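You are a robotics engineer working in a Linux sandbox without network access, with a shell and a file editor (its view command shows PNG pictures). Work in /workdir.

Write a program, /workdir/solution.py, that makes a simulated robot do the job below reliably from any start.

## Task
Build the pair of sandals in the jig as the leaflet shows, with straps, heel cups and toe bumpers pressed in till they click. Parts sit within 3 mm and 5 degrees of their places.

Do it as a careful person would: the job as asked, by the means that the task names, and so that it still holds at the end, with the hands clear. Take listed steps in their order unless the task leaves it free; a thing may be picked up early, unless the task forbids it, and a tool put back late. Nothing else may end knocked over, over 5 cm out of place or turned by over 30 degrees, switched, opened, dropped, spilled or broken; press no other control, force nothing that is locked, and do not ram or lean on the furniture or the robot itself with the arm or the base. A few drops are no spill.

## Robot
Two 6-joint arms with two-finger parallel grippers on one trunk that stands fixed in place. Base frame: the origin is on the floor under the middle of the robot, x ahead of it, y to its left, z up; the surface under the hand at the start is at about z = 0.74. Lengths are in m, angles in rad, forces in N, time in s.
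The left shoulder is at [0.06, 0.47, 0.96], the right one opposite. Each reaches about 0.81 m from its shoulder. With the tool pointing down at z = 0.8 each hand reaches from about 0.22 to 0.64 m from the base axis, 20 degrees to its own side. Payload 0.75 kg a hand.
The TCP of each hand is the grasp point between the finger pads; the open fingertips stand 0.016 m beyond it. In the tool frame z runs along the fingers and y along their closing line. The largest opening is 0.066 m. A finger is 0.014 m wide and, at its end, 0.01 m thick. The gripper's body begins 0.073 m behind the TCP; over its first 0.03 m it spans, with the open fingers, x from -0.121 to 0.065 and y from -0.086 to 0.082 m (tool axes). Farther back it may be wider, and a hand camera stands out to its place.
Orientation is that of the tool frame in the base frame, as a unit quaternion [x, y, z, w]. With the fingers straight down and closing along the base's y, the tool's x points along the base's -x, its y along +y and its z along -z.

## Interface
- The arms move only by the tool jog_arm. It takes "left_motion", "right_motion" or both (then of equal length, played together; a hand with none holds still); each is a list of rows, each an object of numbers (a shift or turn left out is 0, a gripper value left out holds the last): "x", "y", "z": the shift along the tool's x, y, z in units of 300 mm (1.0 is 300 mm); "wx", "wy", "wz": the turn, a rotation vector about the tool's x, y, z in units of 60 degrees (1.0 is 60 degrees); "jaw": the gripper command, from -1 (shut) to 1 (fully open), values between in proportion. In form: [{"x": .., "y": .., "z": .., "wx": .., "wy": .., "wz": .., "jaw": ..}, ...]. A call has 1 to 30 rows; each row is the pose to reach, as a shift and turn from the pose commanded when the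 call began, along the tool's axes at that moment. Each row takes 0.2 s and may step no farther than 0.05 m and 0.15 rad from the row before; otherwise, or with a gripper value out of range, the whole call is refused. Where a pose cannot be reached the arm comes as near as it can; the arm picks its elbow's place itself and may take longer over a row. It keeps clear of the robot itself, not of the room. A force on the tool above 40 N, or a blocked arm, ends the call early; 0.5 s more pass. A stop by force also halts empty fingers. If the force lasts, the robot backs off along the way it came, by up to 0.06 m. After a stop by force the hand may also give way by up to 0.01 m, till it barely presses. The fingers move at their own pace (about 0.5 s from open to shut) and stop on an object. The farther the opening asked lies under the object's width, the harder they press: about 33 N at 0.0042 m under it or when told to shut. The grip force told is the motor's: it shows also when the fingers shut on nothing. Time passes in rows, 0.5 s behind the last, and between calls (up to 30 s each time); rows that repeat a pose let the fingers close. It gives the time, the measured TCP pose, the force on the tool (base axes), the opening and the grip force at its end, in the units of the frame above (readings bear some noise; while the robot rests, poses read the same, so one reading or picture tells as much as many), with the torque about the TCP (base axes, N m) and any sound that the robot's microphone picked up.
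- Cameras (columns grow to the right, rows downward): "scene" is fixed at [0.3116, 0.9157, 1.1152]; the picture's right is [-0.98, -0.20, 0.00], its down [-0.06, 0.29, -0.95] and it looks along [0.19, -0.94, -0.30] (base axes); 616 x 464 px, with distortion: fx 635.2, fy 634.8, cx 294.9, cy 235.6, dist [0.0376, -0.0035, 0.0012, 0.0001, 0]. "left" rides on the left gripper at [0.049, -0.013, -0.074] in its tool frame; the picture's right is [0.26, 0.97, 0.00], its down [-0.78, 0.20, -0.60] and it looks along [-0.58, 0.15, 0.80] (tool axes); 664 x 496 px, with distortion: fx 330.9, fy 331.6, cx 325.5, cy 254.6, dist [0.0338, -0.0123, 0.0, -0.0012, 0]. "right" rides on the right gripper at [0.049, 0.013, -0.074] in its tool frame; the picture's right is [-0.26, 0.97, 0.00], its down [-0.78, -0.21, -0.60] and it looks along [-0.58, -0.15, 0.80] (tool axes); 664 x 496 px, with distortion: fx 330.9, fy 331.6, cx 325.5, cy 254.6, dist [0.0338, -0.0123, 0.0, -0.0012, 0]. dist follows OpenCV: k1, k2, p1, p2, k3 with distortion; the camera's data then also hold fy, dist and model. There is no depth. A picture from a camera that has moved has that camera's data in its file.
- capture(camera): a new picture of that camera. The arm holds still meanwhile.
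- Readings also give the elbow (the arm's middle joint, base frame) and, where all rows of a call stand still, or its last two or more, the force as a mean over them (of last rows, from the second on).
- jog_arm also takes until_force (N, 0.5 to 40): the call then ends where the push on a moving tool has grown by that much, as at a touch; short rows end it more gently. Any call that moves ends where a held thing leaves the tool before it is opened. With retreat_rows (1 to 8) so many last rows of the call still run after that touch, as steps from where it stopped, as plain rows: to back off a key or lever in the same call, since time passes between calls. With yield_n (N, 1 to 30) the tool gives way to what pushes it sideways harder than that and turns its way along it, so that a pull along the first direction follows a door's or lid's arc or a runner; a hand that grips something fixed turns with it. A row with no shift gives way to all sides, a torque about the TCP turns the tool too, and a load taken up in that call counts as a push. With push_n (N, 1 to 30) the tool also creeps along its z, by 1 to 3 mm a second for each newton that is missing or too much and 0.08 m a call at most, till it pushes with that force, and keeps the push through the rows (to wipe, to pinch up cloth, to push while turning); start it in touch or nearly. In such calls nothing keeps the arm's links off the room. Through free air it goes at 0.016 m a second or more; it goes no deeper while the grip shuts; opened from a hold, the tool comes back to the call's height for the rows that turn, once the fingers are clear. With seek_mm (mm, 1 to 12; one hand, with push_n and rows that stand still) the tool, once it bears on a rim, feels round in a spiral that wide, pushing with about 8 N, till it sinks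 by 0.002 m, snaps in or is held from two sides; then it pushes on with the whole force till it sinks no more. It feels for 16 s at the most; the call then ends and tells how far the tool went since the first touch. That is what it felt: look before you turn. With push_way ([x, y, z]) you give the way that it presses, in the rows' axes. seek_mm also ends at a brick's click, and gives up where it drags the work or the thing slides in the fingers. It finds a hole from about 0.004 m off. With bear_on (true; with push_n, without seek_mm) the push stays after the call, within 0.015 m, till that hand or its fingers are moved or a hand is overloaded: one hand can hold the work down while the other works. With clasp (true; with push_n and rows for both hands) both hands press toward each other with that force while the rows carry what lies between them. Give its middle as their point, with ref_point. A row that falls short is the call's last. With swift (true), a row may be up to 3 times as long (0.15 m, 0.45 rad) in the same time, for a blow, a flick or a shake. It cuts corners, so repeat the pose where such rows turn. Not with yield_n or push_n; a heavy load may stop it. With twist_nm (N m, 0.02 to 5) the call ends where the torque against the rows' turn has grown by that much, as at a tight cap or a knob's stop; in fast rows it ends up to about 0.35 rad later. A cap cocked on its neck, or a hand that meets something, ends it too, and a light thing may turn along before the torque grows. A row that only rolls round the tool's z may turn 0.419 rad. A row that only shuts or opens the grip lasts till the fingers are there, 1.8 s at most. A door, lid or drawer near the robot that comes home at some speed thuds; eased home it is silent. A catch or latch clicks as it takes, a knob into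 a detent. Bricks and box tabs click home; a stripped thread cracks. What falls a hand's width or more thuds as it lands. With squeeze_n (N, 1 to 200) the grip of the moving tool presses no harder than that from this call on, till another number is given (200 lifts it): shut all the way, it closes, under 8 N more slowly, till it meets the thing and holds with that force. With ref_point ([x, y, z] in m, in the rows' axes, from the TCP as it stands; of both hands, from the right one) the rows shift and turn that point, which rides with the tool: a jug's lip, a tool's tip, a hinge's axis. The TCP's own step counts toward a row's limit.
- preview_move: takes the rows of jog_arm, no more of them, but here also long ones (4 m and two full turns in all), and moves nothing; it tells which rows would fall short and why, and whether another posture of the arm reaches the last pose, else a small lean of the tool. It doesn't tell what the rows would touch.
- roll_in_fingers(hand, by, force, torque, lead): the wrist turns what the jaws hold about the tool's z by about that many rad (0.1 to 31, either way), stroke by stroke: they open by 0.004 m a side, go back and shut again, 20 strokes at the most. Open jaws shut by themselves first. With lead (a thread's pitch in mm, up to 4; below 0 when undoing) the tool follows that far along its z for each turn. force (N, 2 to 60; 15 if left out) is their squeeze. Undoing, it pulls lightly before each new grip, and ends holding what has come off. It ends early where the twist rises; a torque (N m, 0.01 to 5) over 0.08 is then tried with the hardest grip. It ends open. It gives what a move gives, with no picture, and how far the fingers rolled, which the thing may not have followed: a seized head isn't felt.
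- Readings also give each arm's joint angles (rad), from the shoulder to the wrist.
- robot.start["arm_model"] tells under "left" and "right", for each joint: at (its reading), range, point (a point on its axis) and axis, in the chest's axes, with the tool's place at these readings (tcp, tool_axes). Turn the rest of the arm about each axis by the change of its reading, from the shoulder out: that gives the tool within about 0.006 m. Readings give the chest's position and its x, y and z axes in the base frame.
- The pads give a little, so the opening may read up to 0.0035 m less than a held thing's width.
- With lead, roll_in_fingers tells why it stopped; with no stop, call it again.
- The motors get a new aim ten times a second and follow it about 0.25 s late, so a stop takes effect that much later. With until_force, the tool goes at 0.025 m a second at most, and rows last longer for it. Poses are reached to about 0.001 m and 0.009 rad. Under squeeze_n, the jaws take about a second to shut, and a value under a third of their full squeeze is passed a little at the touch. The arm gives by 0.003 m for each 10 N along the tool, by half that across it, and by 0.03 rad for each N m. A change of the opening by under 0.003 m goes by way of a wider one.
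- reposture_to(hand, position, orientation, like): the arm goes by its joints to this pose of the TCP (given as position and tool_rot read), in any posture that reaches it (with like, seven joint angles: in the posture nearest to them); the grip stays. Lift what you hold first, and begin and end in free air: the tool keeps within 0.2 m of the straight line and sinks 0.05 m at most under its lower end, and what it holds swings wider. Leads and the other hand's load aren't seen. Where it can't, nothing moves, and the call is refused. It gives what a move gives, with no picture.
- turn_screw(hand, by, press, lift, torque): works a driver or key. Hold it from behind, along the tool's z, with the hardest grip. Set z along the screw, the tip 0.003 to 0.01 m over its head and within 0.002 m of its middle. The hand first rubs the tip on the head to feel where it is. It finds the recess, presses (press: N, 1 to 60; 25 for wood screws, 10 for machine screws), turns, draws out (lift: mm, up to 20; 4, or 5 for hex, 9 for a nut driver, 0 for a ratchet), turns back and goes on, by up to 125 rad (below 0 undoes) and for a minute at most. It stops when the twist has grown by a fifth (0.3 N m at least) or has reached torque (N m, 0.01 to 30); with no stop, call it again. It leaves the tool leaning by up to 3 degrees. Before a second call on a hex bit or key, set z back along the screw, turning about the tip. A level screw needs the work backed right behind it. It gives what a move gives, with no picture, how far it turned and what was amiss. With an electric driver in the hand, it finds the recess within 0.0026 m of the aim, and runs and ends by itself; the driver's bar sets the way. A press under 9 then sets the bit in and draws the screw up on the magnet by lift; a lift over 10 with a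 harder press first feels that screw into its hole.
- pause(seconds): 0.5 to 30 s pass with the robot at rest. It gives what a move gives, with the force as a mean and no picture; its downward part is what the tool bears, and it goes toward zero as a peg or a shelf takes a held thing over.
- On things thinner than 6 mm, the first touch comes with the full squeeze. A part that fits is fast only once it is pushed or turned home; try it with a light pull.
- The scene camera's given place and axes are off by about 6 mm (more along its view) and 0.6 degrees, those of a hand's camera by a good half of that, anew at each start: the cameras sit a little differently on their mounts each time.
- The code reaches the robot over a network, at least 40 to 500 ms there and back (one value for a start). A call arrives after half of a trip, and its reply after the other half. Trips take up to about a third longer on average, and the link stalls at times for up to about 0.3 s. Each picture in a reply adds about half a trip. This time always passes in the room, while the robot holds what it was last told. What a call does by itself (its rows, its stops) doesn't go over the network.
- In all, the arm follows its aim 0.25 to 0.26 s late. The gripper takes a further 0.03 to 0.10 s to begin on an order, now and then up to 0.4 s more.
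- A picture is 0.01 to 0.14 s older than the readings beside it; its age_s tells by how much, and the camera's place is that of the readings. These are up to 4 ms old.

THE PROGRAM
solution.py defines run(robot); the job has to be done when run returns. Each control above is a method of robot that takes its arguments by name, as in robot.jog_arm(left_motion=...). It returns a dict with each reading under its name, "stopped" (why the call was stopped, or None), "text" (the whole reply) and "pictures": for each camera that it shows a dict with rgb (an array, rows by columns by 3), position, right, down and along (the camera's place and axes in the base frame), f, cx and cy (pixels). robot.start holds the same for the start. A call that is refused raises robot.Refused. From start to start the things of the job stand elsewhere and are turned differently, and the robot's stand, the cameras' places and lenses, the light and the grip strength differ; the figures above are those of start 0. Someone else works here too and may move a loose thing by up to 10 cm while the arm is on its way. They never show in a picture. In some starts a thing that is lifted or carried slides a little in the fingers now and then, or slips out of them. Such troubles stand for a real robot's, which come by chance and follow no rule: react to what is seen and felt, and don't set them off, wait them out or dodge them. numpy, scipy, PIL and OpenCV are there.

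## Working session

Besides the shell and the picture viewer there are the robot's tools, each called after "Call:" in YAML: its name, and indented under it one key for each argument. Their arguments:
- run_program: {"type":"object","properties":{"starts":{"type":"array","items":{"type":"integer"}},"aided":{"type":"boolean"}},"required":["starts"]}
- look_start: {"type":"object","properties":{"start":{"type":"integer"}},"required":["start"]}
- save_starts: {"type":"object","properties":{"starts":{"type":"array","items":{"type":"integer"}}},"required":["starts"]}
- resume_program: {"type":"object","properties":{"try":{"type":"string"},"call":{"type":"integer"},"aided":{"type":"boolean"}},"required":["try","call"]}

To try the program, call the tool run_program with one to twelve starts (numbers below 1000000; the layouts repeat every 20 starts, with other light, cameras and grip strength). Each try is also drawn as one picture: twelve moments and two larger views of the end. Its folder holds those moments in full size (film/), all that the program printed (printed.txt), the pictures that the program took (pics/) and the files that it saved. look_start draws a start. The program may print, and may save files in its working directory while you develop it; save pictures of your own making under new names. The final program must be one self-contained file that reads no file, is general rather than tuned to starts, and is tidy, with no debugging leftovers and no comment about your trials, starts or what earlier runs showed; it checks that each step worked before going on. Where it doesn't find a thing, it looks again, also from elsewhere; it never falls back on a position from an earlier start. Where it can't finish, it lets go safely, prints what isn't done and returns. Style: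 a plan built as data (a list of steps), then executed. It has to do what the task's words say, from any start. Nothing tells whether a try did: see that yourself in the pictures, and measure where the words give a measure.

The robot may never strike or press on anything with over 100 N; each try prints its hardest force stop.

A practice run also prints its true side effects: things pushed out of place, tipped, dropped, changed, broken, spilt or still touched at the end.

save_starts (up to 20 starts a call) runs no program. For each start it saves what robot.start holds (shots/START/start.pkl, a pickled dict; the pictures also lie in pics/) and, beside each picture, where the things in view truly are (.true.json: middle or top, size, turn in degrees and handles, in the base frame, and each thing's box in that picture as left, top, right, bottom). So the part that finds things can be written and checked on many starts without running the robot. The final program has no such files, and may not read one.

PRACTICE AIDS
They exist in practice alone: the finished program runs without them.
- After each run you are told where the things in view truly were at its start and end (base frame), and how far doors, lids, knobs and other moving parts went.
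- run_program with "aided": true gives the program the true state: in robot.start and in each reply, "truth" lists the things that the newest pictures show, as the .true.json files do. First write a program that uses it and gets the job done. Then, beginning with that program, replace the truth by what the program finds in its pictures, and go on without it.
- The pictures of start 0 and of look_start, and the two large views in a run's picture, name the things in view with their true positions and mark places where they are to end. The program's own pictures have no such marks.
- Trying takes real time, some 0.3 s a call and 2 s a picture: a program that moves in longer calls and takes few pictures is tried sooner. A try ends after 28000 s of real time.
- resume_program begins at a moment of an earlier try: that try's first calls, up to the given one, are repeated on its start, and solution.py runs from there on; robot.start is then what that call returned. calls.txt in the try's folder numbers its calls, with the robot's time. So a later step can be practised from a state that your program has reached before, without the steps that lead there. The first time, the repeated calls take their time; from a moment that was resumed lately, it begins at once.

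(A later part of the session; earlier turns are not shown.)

```bash
cd /workdir; cat src/f_world.py
```

```text
# ---------------------------------------------------------------- what is known of the bench

Fit = namedtuple("Fit", "view information pull quality count")
BENCH = (0.24, 0.66, -0.62, 0.52)


def spread(shift, turn):
    """A covariance from standard deviations in mm and degrees."""
    return np.diag(np.r_[np.array(shift) * MM, np.array(turn) * DEG] ** 2)


def lever(arm):
    """Takes a nudge about one point to the same nudge about a point that lies at arm from it."""
    out = np.eye(6)
    out[:3, 3:] = -np.cross(np.eye(3), arm)
    return out


def turned(axes):
    return np.kron(np.eye(2), axes)


NOTHING = np.zeros((6, 6))
FIT_ERROR = spread([0.12, 0.12, 0.25], [0.12, 0.12, 0.08])
FOUND = spread([8, 8, 0.05], [0.02, 0.02, 8])
LOOSE = spread([1, 1, 0], [0, 0, 1])
HELD = spread([0.15, 0.05, 0.15], [0.15, 0.4, 0.15])
SLID = spread([3.5, 0.4, 3.5], [1.5, 8, 1.5])
SEATED = spread([0.3, 0.3, 0.1], [0.1, 0.1, 0.4])
GOOD = 0.45


def coarse_search(picture, contour, view, covariance, random):
    """The likeliest placing of a contour among those that the covariance allows, by the colours alone."""
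    contour = Contour(*(column[::len(contour.pixel) // 110 + 1] for column in contour))
    arms = contour.point @ view[:3, :3].T
    weight = np.linalg.inv(covariance)
    mean, scatter = np.zeros(6), covariance * 1.7
    for _ in range(7):
        deltas = np.vstack([mean, random.multivariate_normal(mean, scatter, 240, method="eigh")])
        turns = Rotation.from_rotvec(deltas[:, 3:]).as_matrix()
        pixels = picture.project(arms @ turns.transpose(0, 2, 1) + (view[:3, 3] + deltas[:, :3])[:, None])
        width = np.sqrt(np.mean(np.sum((pixels - pixels[0]) * contour.across, 2) ** 2))
        blur = next(b for b in (2, 4, 8, 14) if width < 3 * b or b == 14)
        scores = picture.agreement(contour, pixels, blur) / len(arms) - 0.002 * np.sum(deltas @ weight * deltas, 1)
        best = deltas[np.argsort(-scores)[:20]]
        mean, scatter = best[:10].mean(0), np.cov(best.T) * 1.2 + scatter * 0.1
        if width < 2.5:
            break
    return nudged(view, mean)


def edge_slopes(picture, contour, view):
    """How far each contour point moves along its normal (px) for a nudge of the view."""
    arms = contour.point @ view[:3, :3].T
    along = np.einsum("ni,nij->nj", contour.across, picture.slopes(arms + view[:3, 3]))
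    return np.c_[along, np.cross(arms, along)]


def fit_edges(picture, outline, expected, covariance, view):
    """Draws a view onto the picture's edges. outline(view) gives the contour."""
    weight = np.linalg.inv(covariance)
    for reach in (7, 4, 3):
        contour = outline(view)
        if len(contour.pixel) < 10:
            return None
        offsets, clarity = picture.find_edges(contour, reach)
        slopes, start, step = edge_slopes(picture, contour, view), difference(view, expected), np.zeros(6)
        for scale in (reach / 2, reach / 3, reach / 4):
            misses = offsets - slopes @ step
            weights = clarity / (contour.doubt ** 2 + 0.3) / (1 + (misses / np.hypot(scale, contour.doubt / 2)) ** 2) ** 2
            information = slopes.T @ (slopes * weights[:, None]) / 3
            pull = slopes.T @ (weights * offsets) / 3 + information @ start
            step = np.linalg.solve(information + weight, pull) - start
        view = nudged(expected, start + step)
    hits = np.minimum(2 * clarity, 1) * np.exp(-0.5 * (offsets - slopes @ step) ** 2 / (0.6 + contour.doubt ** 2))
    return Fit(view, information, pull, float(hits.mean()), float(hits.sum()))


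def calibrate_mount(hand, pictures):
    """Places the hand's camera by the edges of the open fingers."""
    covariance = spread([3, 3, 4], [0.25] * 3)
    views = []
    for picture in pictures:
        def outline(view):
            points, ways = [], []
            for side in (1, -1):
                front, back, outer, inner = finger_points(hand.gap, side)[:4]
                for a, b, shares in ((outer, front, (0.5, 0.97, 14)), (front, back, (0.25, 0.75, 5)), (back, inner, (0.04, 0.6, 14))):
                    points.append(a + np.linspace(*shares)[:, None] * (b - a))
                    ways.append(np.tile((a - b) * side * 0.01, (shares[2], 1)))
            points = np.vstack(points)
            pixels = picture.project(apply(view, points))
            across = unit(picture.project(apply(view, points + np.vstack(ways))) - pixels)[:, ::-1] * [1, -1]
            count = len(points)
            return Contour(points, pixels, across, np.full(count, "black", object), np.zeros(count, bool), np.full(count, 0.3))

        expected = inverse(MOUNTS[hand.name])
        picture.unmask()
        start = coarse_search(picture, outline(expected), expected, covariance, np.random.default_rng(0))
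        fit = fit_edges(picture, outline, expected, covariance, start)
        views.append((fit.quality, difference(fit.view, expected)))
    best = max(quality for quality, _ in views)
    if best > 0.6:
        hand.mount = inverse(nudged(expected, np.mean([delta for quality, delta in views if quality > 0.9 * best], 0)))
    return best > 0.6


class World:
    """A Kalman filter over the arms' trims and the poses of all things, fed by the hands' pictures."""

    def __init__(self, robot):
        self.robot = robot
        self.hands = {1: Hand(robot, "left"), -1: Hand(robot, "right")}
        self.jig, self.rack = Body("jig", 0, jig_prisms()), Body("rack", 0, rack_prisms())
        self.parts = {(kind, side): Body(kind, side, part_prisms(kind, side)) for kind in COLOURS for side in (1, -1)}
        self.bodies = [self.jig, self.rack, *self.parts.values()]
        size = 0
        for thing in (*self.hands.values(), *self.bodies):
            length = len(TRIM_DOUBT) if isinstance(thing, Hand) else 6
            thing.slot, size = slice(size, size + length), size + length
        self.covariance = np.zeros((size, size))
        for hand in self.hands.values():
            self.covariance[hand.slot, hand.slot] = np.diag(TRIM_DOUBT ** 2)
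        self.random = np.random.default_rng(0)

    def place(self, thing):
        """The pose of a body or of a hand's tool in the base frame."""
        if thing is None:
            return np.eye(4)
        return thing.tool if isinstance(thing, Hand) else self.place(thing.parent) @ thing.pose

    def put(self, body, parent, relative, covariance):
        body.parent, body.pose = parent, relative
        self.covariance[body.slot], self.covariance[:, body.slot] = 0, 0
        self.loosen(body, covariance)

    def hand_over(self, body, parent, covariance):
        self.put(body, parent, inverse(self.place(parent)) @ self.place(body), covariance)

    def loosen(self, body, covariance):
        self.covariance[body.slot, body.slot] += covariance

    def known(self):
        return [body for body in self.bodies if body.pose is not None]

    def slopes(self, hand, body):
        """How the body's pose in the camera's frame changes with the state."""
        out = np.zeros((6, len(self.covariance)))
        origin, thing = self.place(body)[:3, 3], body
        while isinstance(thing, Body):
            out[:, thing.slot] = lever(origin - self.place(thing)[:3, 3]) @ turned(self.place(thing.parent)[:3, :3])
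            thing = thing.parent
        for arm, sign in ((thing, 1), (hand, -1)):
            if arm is not None:
                tool, slopes = arm.true_pose(arm.angles)
                out[:, arm.slot] += sign * lever(origin - tool[:3, 3]) @ slopes
        return turned(hand.camera[:3, :3].T) @ out

    def update(self, slopes, information, pull):
        shared = self.covariance @ slopes.T
        gain = shared @ np.linalg.inv(np.eye(len(pull)) + information @ slopes @ shared)
        change = gain @ pull
        self.covariance -= gain @ information @ shared.T
        self.covariance = (self.covariance + self.covariance.T) / 2
        for hand in self.hands.values():
            hand.trim += change[hand.slot]
        for body in self.known():
            body.pose = nudged(body.pose, change[body.slot])

    def fit(self, picture, hand, body, extra):
        """Fits a body, allowing for an extra covariance of its pose. None where too little of it is in view."""
        back = inverse(hand.camera)
        views = {other: back @ self.place(other) for other in self.known()}
        expected, slopes = views[body], self.slopes(hand, body)

        def outline(view):
            moved = view @ inverse(expected)
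            along = [body] + [other for other in views if body.parent is None or other.parent is body]
            return picture.contour(body, list(views), {**views, **{other: moved @ views[other] for other in along}})

        contour = outline(expected)
        if len(contour.pixel) < 14:
            return None
        usual = slopes @ self.covariance @ slopes.T + FIT_ERROR
        wide = usual + slopes[:, body.slot] @ extra @ slopes[:, body.slot].T
        moves = edge_slopes(picture, contour, expected)
        starts = []
        if np.percentile(np.sum(moves @ usual * moves, 1), 90) < 5 ** 2:
            starts.append(expected)
        if np.percentile(np.sum(moves @ wide * moves, 1), 90) > 2.5 ** 2:
            starts.append(coarse_search(picture, contour, expected, wide, self.random))
        fits = [fit for fit in (fit_edges(picture, outline, expected, wide, start) for start in starts) if fit]
        return max(fits, key=lambda fit: fit.quality, default=None)

    def accept(self, hand, body, fit, extra):
        """Feeds a fit to the filter; the extra covariance is spent if the body has evidently moved."""
        damping = np.linalg.inv(np.eye(6) + fit.information @ FIT_ERROR)
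        information, pull, slopes = damping @ fit.information, damping @ fit.pull, self.slopes(hand, body)

        def evidence(covariance):
            spreading = np.eye(6) + information @ covariance
            return pull @ covariance @ np.linalg.solve(spreading, pull) - np.linalg.slogdet(spreading)[1]

        usual = slopes @ self.covariance @ slopes.T
        if evidence(usual + slopes[:, body.slot] @ extra @ slopes[:, body.slot].T) > evidence(usual) + 8:
            self.loosen(body, extra)
        self.update(slopes, information, pull)

    def track(self, picture, hand, body, extra=NOTHING):
        fit = self.fit(picture, hand, body, extra)
        body.quality = fit.quality if fit else None
        if fit and fit.quality > GOOD and fit.count > 12:
            self.accept(hand, body, fit, extra)
            picture.seen.add(body)
        return body in picture.seen

    def snap(self, hand):
        shot = self.robot.capture(camera=hand.name)["pictures"][hand.name]
        if hand.gains is None:
            hand.gains = white_balance(shot["rgb"])
        picture = Picture(shot, hand.gains)
        picture.mask_fingers(hand.mount, hand.gap)
        moved = 1 if hand.looked_from is None else norm(difference(hand.tool, hand.looked_from) * [1, 1, 1, 0.2, 0.2, 0.2])
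        kept, hand.looked_from = 0.75 * np.exp(-moved / 0.1), hand.tool
        rows = np.arange(len(self.covariance))[hand.slot][WANDER]
        hand.trim[WANDER] *= kept
        self.covariance[rows] *= kept
        self.covariance[:, rows] *= kept
        self.covariance[rows, rows] += (1 - kept ** 2) * TRIM_DOUBT[WANDER] ** 2
        return picture

    def look(self, hand, subject=None, extra=FOUND, distance=0.2):
        """Takes a picture and fits the things near the tool; the subject may be off by an extra covariance."""
        picture = self.snap(hand)
        tip = hand.tool[:3, 3]
        for body in self.known():
            place = self.place(body)
            near = norm(np.clip(apply(inverse(place), tip), *body.box) - apply(inverse(place), tip)) < distance
            if body.parent is None and body.side:
                self.loosen(body, LOOSE)
            if near and body is not subject and not isinstance(body.parent, Hand):
                self.track(picture, hand, body)
        if subject is not None and subject.pose is not None:
            self.track(picture, hand, subject, extra)
        if hand.load is not None:
            self.loosen(hand.load, HELD)
            self.track(picture, hand, hand.load, SLID)
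        return picture

    def occupied(self, points, but=()):
        """Which points lie inside a known thing."""
        out = np.zeros(points.shape[:-1], bool)
        for body in self.known():
            if body not in but:
                out |= body.holds(apply(inverse(self.place(body)), points))
        return out

    def candidates(self, picture, hand, body, area, turns):
        """Poses on the bench at which the body's top view matches the colours best."""
        cell, prism = np.clip(body.radius / 30, 2 * MM, 4 * MM), body.prisms[0]
        xs, ys = np.meshgrid(np.arange(*area[:2], cell), np.arange(*area[2:], cell))
        points = np.dstack([xs, ys, np.full(xs.shape, TABLE + 0.8 * prism.high * MM)])
        free = ~self.occupied(points, [other for other in self.known() if other not in picture.seen])
        points = apply(inverse(hand.camera), points)
        pixels = picture.project(points)
        like = np.float32(sample(picture.likeness(prism.colour) * picture.clear, pixels) * (points[..., 2] > 0.03) * free)
        offsets = np.arange(-int(body.radius / cell) - 5, int(body.radius / cell) + 6) * cell
        spots = np.dstack([*np.meshgrid(offsets, offsets), np.full((len(offsets),) * 2, prism.high * MM / 2)])
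        found = []
        for turn in turns:
            inside = np.float32(prism.depth(spots @ rz(turn) / MM) > 0)
            ring = cv2.dilate(inside, np.ones((7, 7))) - inside
            scores = cv2.filter2D(like, -1, inside / inside.sum() - 0.8 * ring / ring.sum(), borderType=cv2.BORDER_CONSTANT)
            for _ in range(2):
                at = np.unravel_index(np.argmax(scores), scores.shape)
                found.append((scores[at], xs[at], ys[at], turn))
                scores[np.hypot(xs - xs[at], ys - ys[at]) < 0.03] = 0
        chosen = []
        for score, x, y, turn in sorted(found, reverse=True):
            new = all(np.hypot(x - c[0, 3], y - c[1, 3]) > 0.015 or np.cos(turn - yaw_of(c)) < 0 for c in chosen)
            if new and score > max(0.1, 0.6 * max(found)[0]):
                chosen.append(pose([x, y, TABLE], rz(turn)))
        return chosen[:4]

    def search(self, picture, hand, body, area):
        """Seeks a thing anywhere in an area (x from, x to, y from, y to) of the picture."""
        half, step = {"jig": (30, 10), "heel cushion": (0, 1), "shank": (90, 15), "ball cushion": (90, 20)}.get(body.kind, (180, 12))
        twin, doubt = self.parts.get((body.kind, -body.side)), FOUND * (25 if body is self.jig else 1)
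        trials = []
        for guess in self.candidates(picture, hand, body, area, np.arange(-half, half + 1, step) * DEG):
            if twin is None or twin.pose is None or norm(self.place(twin)[:3, 3] - guess[:3, 3]) > 0.025:
                self.put(body, None, guess, doubt)
                fit = self.fit(picture, hand, body, NOTHING)
                if fit and fit.quality > 0.7 and fit.count > (100 if body.radius > 0.05 else 20):
                    trials.append((fit.quality, fit, guess))
        if not trials:
            body.pose = None
            return False
        _, fit, guess = max(trials, key=lambda trial: trial[0])
        self.put(body, None, guess, doubt)
        self.accept(hand, body, fit, NOTHING)
        body.quality = fit.quality
        picture.seen.add(body)
        return True
```

```bash
cd /workdir; cat src/g_job.py; cat dev.py mk.py mkexp.py params.py; cat params.json
```

```text
# ---------------------------------------------------------------- the job

Step = namedtuple("Step", "kind side hand")
PLAN = [Step("outsole", 1, 1), Step("outsole", -1, -1),
        Step("shank", -1, -1), Step("shank", 1, 1),
        Step("heel cushion", 1, 1), Step("ball cushion", 1, 1), Step("heel cushion", -1, -1), Step("ball cushion", -1, -1),
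        Step("footbed", -1, -1), Step("footbed", 1, 1),
        Step("heel cup", 1, -1), Step("heel cup", -1, -1), Step("toe bumper", -1, -1), Step("toe bumper", 1, 1),
        Step("toe strap", 1, 1), Step("middle strap", 1, 1), Step("instep strap", 1, 1),
        Step("toe strap", -1, -1), Step("middle strap", -1, -1), Step("instep strap", -1, -1)]

Hold = namedtuple("Hold", "contact width turn")
HOLDS = {"outsole": [Hold((-26, 0, 7.5), 52, 0)],
         "footbed": [Hold((-26, 0, 7.5), 52, 0)],
         "shank": [Hold((0, 0, 11), 10, 0), Hold((0, 0, 11), 48, 90)],
         "heel cushion": [Hold((0, 0, 14), 22, turn) for turn in range(0, 180, 15)],
         "ball cushion": [Hold((0, 0, 14), 22, 0), Hold((0, 0, 14), 32, 90)],
         "heel cup": [Hold((7.5, 0, 22), 47, 0)],
         "toe bumper": [Hold((-5.5, 0, 10), 44, 0)],
         "instep strap": [Hold((0, 0, 14), 48, 0)],
         "middle strap": [Hold((0, 0, 9), 60, 0)],
         "toe strap": [Hold((0, 0, 8), 60, 0)]}
ENTRY = {"outsole": 7, "footbed": 12, **dict.fromkeys(INSERTS, 8), **dict.fromkeys(SOCKETS, PEG)}
PAD = np.array([3.0, 0, 12]) * MM
EASY_REACH = 0.592
Grasp = namedtuple("Grasp", "tool width twist")


class Trouble(Exception):
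    pass


def finger_cloud(opening, margin):
    """Points in and around the lower ends of both fingers, in the tool frame."""
    back, across, out, side = (v.ravel() for v in np.meshgrid(np.linspace(0, 0.04, 14), np.linspace(0, 1, 6), np.linspace(0, 1, 4), (1, -1)))
    x = -0.001 - 0.36 * back - margin + across * (0.01 + 0.55 * back + 2 * margin)
    return np.c_[x, side * (opening / 2 + out * (0.46 * back + margin)), 0.016 - back]


class Builder:
    def __init__(self, robot):
        self.world = World(robot)
        self.hands = self.world.hands

    def lookout(self, hand, x=0.35, y=0.27, z=1.0):
        return pose([x, hand.side * y - 0.05, z], attitude(0, 0))

    def area(self, side):
        return BENCH[:2] + ((-0.05, BENCH[3]) if side > 0 else (BENCH[2], -0.05))

    def survey(self):
        world = self.world
        for hand in self.hands.values():
            hand.settle(self.lookout(hand, 0.33, 0.19), 0.035)
            picture = world.snap(hand)
            if not calibrate_mount(hand, [picture]):
                raise Trouble("fingers not seen")
            picture.mask_fingers(hand.mount, hand.gap)
            if world.jig.pose is None:
                if not world.search(picture, hand, world.jig, BENCH):
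                    raise Trouble("jig not seen")
                world.put(world.rack, None, world.jig.pose @ pose([0.18, 0, 0]), spread([15, 15, 0.05], [0.02, 0.02, 2]))
                for (kind, side), part in world.parts.items():
                    if kind in SOCKETS:
                        world.put(part, world.rack, rack_place(kind, side), SEATED)
            else:
                world.track(picture, hand, world.jig)
            for body in [world.rack] + [p for p in world.known() if p.parent is world.rack and p.side == hand.side]:
                world.track(picture, hand, body)
            loose = [p for (kind, side), p in world.parts.items() if side == hand.side and kind not in SOCKETS]
            for x, y in ((0.36, 0.36), (0.42, 0.36), (0.30, 0.30)):
                for part in loose:
                    if part.pose is None:
                        world.search(picture, hand, part, self.area(hand.side))
                if all(part.pose is not None for part in loose) and x != 0.36:
                    break
                hand.move(self.lookout(hand, x, y))
                picture = world.look(hand, distance=0.6)
            self.note("survey", hand.name, [(str(p), p.quality, p.pose is not None and np.round(p.pose[:2, 3], 4)) for p in loose])

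    def note(self, *words):
        pass

    def base_of(self, part):
        """What a part is fitted into."""
        if part.kind == "outsole":
            return self.world.jig
        return self.world.parts["footbed" if part.kind in SOCKETS else "outsole", part.side]

    def goal(self, part, twist=0.0):
        return self.world.place(self.base_of(part)) @ seat(part.kind, part.side) @ pose(axes=rz(twist))

    def choose_grasp(self, hand, part):
        """The most upright hold that the arm reaches both where the part is and where it goes, with room for the fingers."""
        world, options = self.world, []
        start = world.place(part)
        twists = {"heel cushion": range(0, 360, 15), "ball cushion": (0, 180), "shank": (0, 180)}.get(part.kind, (0,))
        for hold in HOLDS[part.kind]:
            for flip in (0, 180) if part.kind in INSERTS else (-12, 0, 12) if part.kind == "heel cup" else (0,):
                for tilt in range(10, 60, 3):
                    tool = pose(np.array(hold.contact) * MM, attitude((hold.turn + flip) * DEG, tilt * DEG)) @ pose(-PAD)
                    if part.kind == "heel cup":
                        tool = pose(np.array(hold.contact) * MM, rz(0) @ attitude(flip * DEG, tilt * DEG)) @ pose(-PAD)
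                    heading = np.arctan2((start @ tool)[1, 2], (start @ tool)[0, 2])
                    twist = min(twists, key=lambda t: -np.cos(yaw_of(self.goal(part, t * DEG)) + (hold.turn + flip + 15 * hand.side) * DEG)) * DEG
                    stretch = max(norm(hand.wrist(hand.reading_for(p @ tool))) for p in (start, self.goal(part, twist)))
                    if stretch < EASY_REACH or tilt > 55:
                        blocked = sum(world.occupied(apply(start @ tool, finger_cloud(hold.width * MM + 0.012, m)), [part]).any() for m in (0, 0.002, 0.005))
                        cost = tilt + 40 * blocked + 25 * (1 - np.cos(heading + 0.3 * hand.side)) + 3000 * max(0, stretch - EASY_REACH)
                        cost += 15 * (hold.turn == 90 and part.kind != "heel cushion") + abs(flip) * (part.kind == "heel cup")
                        options.append((cost, Grasp(tool, hold.width * MM, twist), tilt, flip, hold.turn))
                        break
        best = min(options, key=lambda option: option[0])
        self.note("grasp", str(part), best[0], best[2:], best[1].twist)
        return best[1]

    def skyline(self, a, b, radius, but):
        """The top of the tallest thing within radius of the way from a to b."""
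        top, way = TABLE, np.linspace(a, b, 30)
        for body in self.world.known():
            if body not in but:
                place = self.world.place(body)
                local = apply(inverse(place), np.c_[way[:, :2], np.full(len(way), place[2, 3])])
                if np.linalg.norm((np.clip(local, *body.box) - local)[:, :2], axis=1).min() < radius:
                    top = max(top, apply(place, list(itertools.product(*body.box.T)))[:, 2].max())
        return top

    def travel(self, hand, target):
        """Goes up, over everything on the way, and stops above the target."""
        tool, load = hand.tool, hand.load
        hang, radius = 0.022, 0.055
        if load is not None:
            corners = apply(self.world.place(load), list(itertools.product(*load.box.T))) - tool[:3, 3]
            hang, radius = max(hang, -corners[:, 2].min()), max(radius, np.linalg.norm(corners[:, :2], axis=1).max() + 0.01)
        height = self.skyline(tool[:3, 3], target[:3, 3], radius, [load]) + hang + 0.014
        if tool[2, 3] < height - 0.005:
            hand.move(shifted(tool, UP * (height - tool[2, 3])))
        return hand.move(shifted(target, UP * max(0, height - target[2, 3])))

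    def park(self, hand):
        if hand.side * (hand.tool[1, 3] + 0.05) < 0.25:
            self.travel(hand, pose([0.38, hand.side * 0.3 - 0.05, 0.92], attitude(0, 10 * DEG)))

    def reach(self, hand, target, tolerance=1.2 * MM, tries=3):
        for _ in range(tries):
            hand.settle(target)
            miss = difference(hand.tool, target)
            self.note("reach", np.round(miss[:3] / MM, 1), np.round(miss[3:] / DEG, 1))
            if norm(miss[:3]) < tolerance:
                return True
        return False

    def pick(self, hand, part):
        world = self.world
        grasp = self.choose_grasp(hand, part)
        hand.opening = OPEN
        lift = UP * max(0.03, part.box[1, 2] - grasp.tool[2, 3] + 0.032)
        self.travel(hand, shifted(world.place(part) @ grasp.tool, lift))
        hand.opening = min(OPEN, grasp.width + 0.016)
        hand.settle(shifted(world.place(part) @ grasp.tool, lift))
        if part not in world.look(hand, part, FOUND if part.parent is None else SEATED).seen:
            raise Trouble(f"{part} not seen")
        self.reach(hand, world.place(part) @ grasp.tool, 1.5 * MM)
        hand.set_fingers(0)
        self.note("gap", hand.gap, grasp.width)
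        if part.parent is None:
            middle = inverse(hand.tool) @ world.place(part)
            part.pose = shifted(part.pose, -hand.tool[:3, 1] * apply(middle, apply(grasp.tool, PAD))[1])
        world.look(hand, part, spread([2, 2, 0], [0, 0, 4]) if part.parent is None else SEATED)
        world.hand_over(part, hand, HELD * 4)
        hand.load = part
        self.note("held", np.round(difference(inverse(part.pose), grasp.tool) / np.repeat([MM, DEG], 3), 1))
        if part.kind in SOCKETS:
            way = hand.line(hand.command_for(shifted(hand.tool, UP * 0.025)), 0.004)
            hand.send(hand.shaken(way, [1.2] * len(way)))
        return grasp

    def miss(self, part, grasp):
        """How far the part is from its seat: mm and degrees."""
        return difference(self.world.place(part), self.goal(part, grasp.twist)) / np.repeat([MM, DEG], 3)

    def tool_for(self, part, grasp, height):
        return shifted(self.goal(part, grasp.twist), UP * height * MM) @ inverse(part.pose)

    def sink(self, hand, part, grasp, height, push, shake=1.3):
        way = hand.line(hand.command_for(self.tool_for(part, grasp, height), push), 0.002, 3)
        hand.send(hand.shaken(way + way[-1:] * 4, [shake] * len(way) + [shake, shake * .7, shake * .35, 0]))
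        self.note("sink", height, push, np.round(self.miss(part, grasp), 1), hand.force, hand.reply["stopped"], [line for line in hand.reply["text"].split("\n") if "click" in line or "sound" in line])
        return self.miss(part, grasp)[2]

    def fit_in(self, hand, part, grasp):
        world, entry = self.world, ENTRY[part.kind]
        hover = entry + (7 if part.radius > 0.05 else 5)
        self.travel(hand, self.tool_for(part, grasp, hover + 8))
        world.look(hand)
        for attempt in range(4):
            for _ in range(4):
                hand.settle(self.tool_for(part, grasp, hover))
                picture = world.look(hand)
                miss = self.miss(part, grasp)
                self.note("hover", np.round(miss, 1), part.quality, [(str(b), round(b.quality, 2)) for b in picture.seen])
                if norm(miss[:2]) < 0.9 and abs(miss[5]) * DEG * part.radius < 1.0 * MM:
                    break
            if self.sink(hand, part, grasp, entry - 5, 0) < entry - 3:
                break
            world.look(hand)
            self.note("blocked", np.round(self.miss(part, grasp), 1))
        self.sink(hand, part, grasp, 0, 3)
        if part.kind in SOCKETS:
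            for push in (8, 14, 20, 26):
                self.sink(hand, part, grasp, 0, push, 0.8)
                if "click" in hand.reply["text"]:
                    break
            hand.send(hand.line(hand.command_for(hand.tool)))
        world.look(hand)
        self.note("in", np.round(self.miss(part, grasp), 1))
        hand.set_fingers(grasp.width + 0.016)
        hand.load = None
        world.hand_over(part, self.base_of(part), spread([1, 1, 2], [1.5, 1.5, 1]))
        hand.opening = min(OPEN, grasp.width + 0.016)
        hand.move(shifted(hand.tool, UP * max(0.03, part.box[1, 2] + 0.01)))
        world.look(hand, part, spread([2, 2, 3], [2, 2, 2]))
        self.note("placed", str(part), np.round(self.miss(part, grasp), 1), part.quality)

    def do(self, step):
        hand, part = self.hands[step.hand], self.world.parts[step.kind, step.side]
        self.park(self.hands[-step.hand])
        self.fit_in(hand, part, self.pick(hand, part))


def run(robot):
    builder = Builder(robot)
    builder.survey()
    for step in PLAN:
        builder.do(step)
    for hand in builder.hands.values():
        builder.park(hand)


# ================= development harness (not part of the final program)
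import pickle as _pk, time as _tm, sys as _sys, os as _os, traceback as _tb


class _Rec:
    def __init__(self, robot):
        self._r, self.start, self.Refused, self.n, self.t, self.pics = robot, robot.start, robot.Refused, 0, 0, 0
        self.f = open("rec.pkl", "wb")
        self._dump("start", {}, robot.start)

    def _dump(self, name, kw, r):
        r = dict(r)
        if r.get("pictures"):
            r["pictures"] = {c: dict(p, rgb=cv2.imencode(".png", p["rgb"], [cv2.IMWRITE_PNG_COMPRESSION, 1])[1]) for c, p in r["pictures"].items()}
        _pk.dump((name, kw, r), self.f); self.f.flush()

    def __getattr__(self, name):
        def call(**kw):
            r = getattr(self._r, name)(**kw)
            self.n += 1; self.t = r.get("time", self.t); self.pics += name == "capture"
            self.last = r
            self._dump(name, kw, r)
            return r
        return call


def _note(self, *words):
    r = self.world.robot
    print(f"[{r.n} p{r.pics} {r.t:.0f}s]", *words, flush=True)


Builder.note = _note
_run = run


def run(robot):
    np.set_printoptions(suppress=True, linewidth=200)
    cv2.setNumThreads(1)
    t = _tm.time()
    _run(_Rec(robot))
    print("real", round(_tm.time() - t), "cpu", round(_tm.process_time()))
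import build,sys
src=build.source()
if 'final' not in sys.argv: src='import os\nfor _k in("OMP_NUM_THREADS","OPENBLAS_NUM_THREADS"): os.environ[_k]="1"\n'+src+open('/workdir/dev.py').read()
open('/workdir/solution.py','w').write(src); compile(src,'solution.py','exec'); print(len(src.split('\n')),'lines')
import build,sys
src='import os\nfor _k in("OMP_NUM_THREADS","OPENBLAS_NUM_THREADS"): os.environ[_k]="1"\n'+build.source()+open(sys.argv[1]).read()+open('/workdir/dev.py').read()
open('/workdir/solution.py','w').write(src); compile(src,'solution.py','exec')
import json,os,numpy as np
P=dict(
 sole=[(-101.4,0),(-98.5,11),(-91,19.5),(-80,24.3),(-66,26),(-50,25.7),(-35,25.7),(-20,27.2),(-5,30),(8,32.5),(20,33.3),(35,32.2),(50,30),(65,25.5),(80,19),(92,11),(100,1),(102.3,-9),(99,-20),(90,-28.5),(78,-33.7),(63,-36.8),(48,-38),(33,-37),(18,-34.7),(5,-31),(-10,-28.5),(-28,-26.3),(-47,-25.1),(-65,-26.2),(-80,-24.7),(-91,-20),(-98.5,-11.5)],
 heel=(-64.2,-0.2), shank=(-15.2,0.0), ball=(36.8,-2.7), ballr=9.0,
 cuph=[(-83.2,17.4),(-83.2,-18.0),(-92.7,-0.3)], bumh=[(84.4,9.5),(84.4,-23.7),(93.3,-7.1)],
 insh=[(-13.2,21.0),(-13.2,-21.0)], midh=[(18.8,26.2),(18.8,-28.0)], toeh=[(50.8,23.1),(50.8,-31.0)],
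 hole=6.7, tread=4.0, solebev=0.6, bedbev=0.8,
 nest=(0.0,59.0), plate=(240,236,6.0), plater=8.0, ribgap=0.8, ribw=7.0, ribh=8.0, ribbev=1.0, ribends=(-60,46),
 rack=(842,40,21.0), rackr=4.0, rackbev=1.0, slots=(43,126,209,292,375), cupx=3.0,bumx=-3.0,
 peg=17.0, pegd=6.0, pegbev=1.2,
 cup=[(6.0,20.5),(-1.0,14.0),(-5.0,7.0),(-6.3,0)], cupw=6.0, cuptop=35.0, cupbev=1.2,
 bum=[(-6.0,19.0),(1.0,13.0),(4.8,6.5),(5.9,0)], bumw=6.0, bumtop=19.0, bumbev=1.2,
 ins=[(22,0),(22,15),(21,28),(16,40),(8,44.8),(0,45.8)], mid=[(28.2,0),(28,12),(25.5,23),(19,31.5),(10,35),(0,35.8)], toe=[(28.2,0),(28,9),(25.5,17),(19,23.5),(10,26.2),(0,26.8)],
 strapw=4.5, strapbev=0.8, cushbev=1.5, shankbev=0.8, shankr=1.0)
f='/workdir/params.json'
if os.path.exists(f): P.update(json.load(open(f)))
def fmt(v,nd=2):
    if isinstance(v,(list,tuple,np.ndarray)):
        s=', '.join(fmt(a,nd) for a in v)
        return '['+s+']' if isinstance(v[0],(list,tuple,np.ndarray)) else '('+s+')'
    return repr(round(float(v),nd)+0.0)
def fill(text,P=P,nd=2):
    import re
    return re.sub(r'@(\w+)@',lambda m:fmt(P[m.group(1)],nd),text)
P.setdefault('finger',[(4.3,0,16),(-4.5,0,16),(19.5,26,-37),(-21,6,-55),(22,5,-48),(22,75,-48)])
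{"sole": [[-100.8840860475977, -0.12158734729561219], [-97.96576131371778, 10.719324175699068], [-90.61113349144472, 18.903852270853044], [-79.81839993384081, 23.545680354283686], [-66.00313726121173, 25.538676592350214], [-50.02230758197201, 25.661897726459426], [-34.942428538440446, 25.506313647237125], [-19.921090436234234, 26.84843685169085], [-4.814911833234285, 29.281542397365005], [8.118289578196132, 31.80492834824059], [19.994299196563496, 33.00017770212558], [34.94894033705866, 32.04766109556793], [50.00404188852094, 30.168077017998534], [64.9700812636985, 25.49573728054918], [79.82034320938506, 18.847687613208763], [91.70911684796347, 10.57016727661361], [99.13669688084632, 0.5819920367585126], [102.17400133874624, -9.102712437039624], [99.0420037273198, -20.242241681639584], [90.34510754171554, -29.05188323203878], [78.12726335412383, -33.96593048869053], [62.93792868380558, -36.71248737781682], [47.95389829242293, -37.79021286332025], [33.087929928955276, -36.59926977882181], [18.141934509125548, -34.636776213120385], [5.047810093809483, -30.54841439493183], [-9.93167054952078, -28.084656105448108], [-27.976693498238905, -26.22261956068781], [-46.84965256558623, -24.93224588455377], [-64.93614340062275, -26.023279519229344], [-79.73920477855893, -23.990083101013422], [-90.56369911481718, -19.481001976601032], [-97.91629552616521, -11.173641205638571]], "heel": [-64.1564159155239, -0.20797674253060291], "shank": [-15.204369846246445, -0.0010335874494229857], "ball": [36.796010799686336, -2.58931845873107], "ballr": 10.319775574123838, "cuph": [[-83.2, 17.4], [-83.2, -18.0], [-92.7, -0.3]], "bumh": [[84.4, 9.5], [84.4, -23.7], [93.3, -7.1]], "insh": [[-13.2, 21.0], [-13.2, -21.0]], "midh": [[18.8, 26.2], [18.8, -28.0]], "toeh": [[50.8, 23.1], [50.8, -31.0]], "hole":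 6.350737640691622, "tread": 4.0, "solebev": 0.01, "bedbev": 0.09557801081096144, "nest": [-0.9235907626122555, 62.240328496376215], "plate": [243.91172177048054, 235.9090104865739, 5.364324007565106], "plater": 8.12467705775228, "ribgap": 0.8942118498864036, "ribw": 9.072857044713272, "ribh": 7.074908594558574, "ribbev": 1.7476888071759513, "ribends": [-59.40405777200667, 53.02871227479278], "rack": [840.7012044435513, 39.35215136097961, 22.789951746909583], "rackr": 4.0, "rackbev": 0.6, "slots": [43.091864676348116, 126.18181688178676, 209.2385934930596, 292.31133974337695, 375.6515977712581], "cupx": -1.249898228369729, "bumx": -0.38271946672162915, "peg": 17.529344471280336, "pegd": 5.595997585969995, "pegbev": 1.4172023948796404, "cup": [[7.883250868102567, 19.740538274261585], [-0.6937463047893815, 13.105403448439079], [-4.221082069332453, 6.511290509144581], [-5.127704120017951, 0]], "cupw": 5.960062367528985, "cuptop": 33.59508214395128, "cupbev": 1.9745199973490957, "bum": [[-5.529562791168233, 18.41422822502895], [1.3175064381288437, 13.474678984840713], [5.120543390019718, 7.435317239541394], [6.584460428239337, 0]], "bumw": 5.848001788730983, "bumtop": 17.78096891428645, "bumbev": 1.2, "ins": [[21.560903238953667, 0.0], [20.94116081254448, 14.570990144567377], [19.229090210185703, 27.652367246594665], [14.149640778680975, 39.17520992344383], [8.24278134549065, 43.544557358087694], [0.0, 44.41944305023953]], "mid": [[27.65577059873685, 0], [26.85622764243809, 12.521881703150022], [24.190216772504748, 22.926904766383892], [18.854258181357114, 30.059853270781385], [9.541835951661417, 34.099689438770795], [0, 34.80736589169652]], "toe": [[27.81903829480002, 0], [26.79362684585451, 9.860800441726873], [24.850069607561018, 15.955961601907198], [18.358045369245264,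 22.416732574155933], [11.161649237167651, 24.773667688326277], [0, 25.481551952592422]], "strapw": [6.614795421660084, 4.787403526698979], "strapbev": 1.1333591104811829, "cushbev": 1.3468711106485465, "shankbev": 1.266716216184134, "shankr": 1.0, "finger": [[8.9, 0.47, 16.5], [-1.0, 0.02, 15.3], [19.2, 25.2, -37], [-26.1, 6.9, -55], [24, 5, -48], [24, 75, -48]], "clear": 0.8239734572483017}
```

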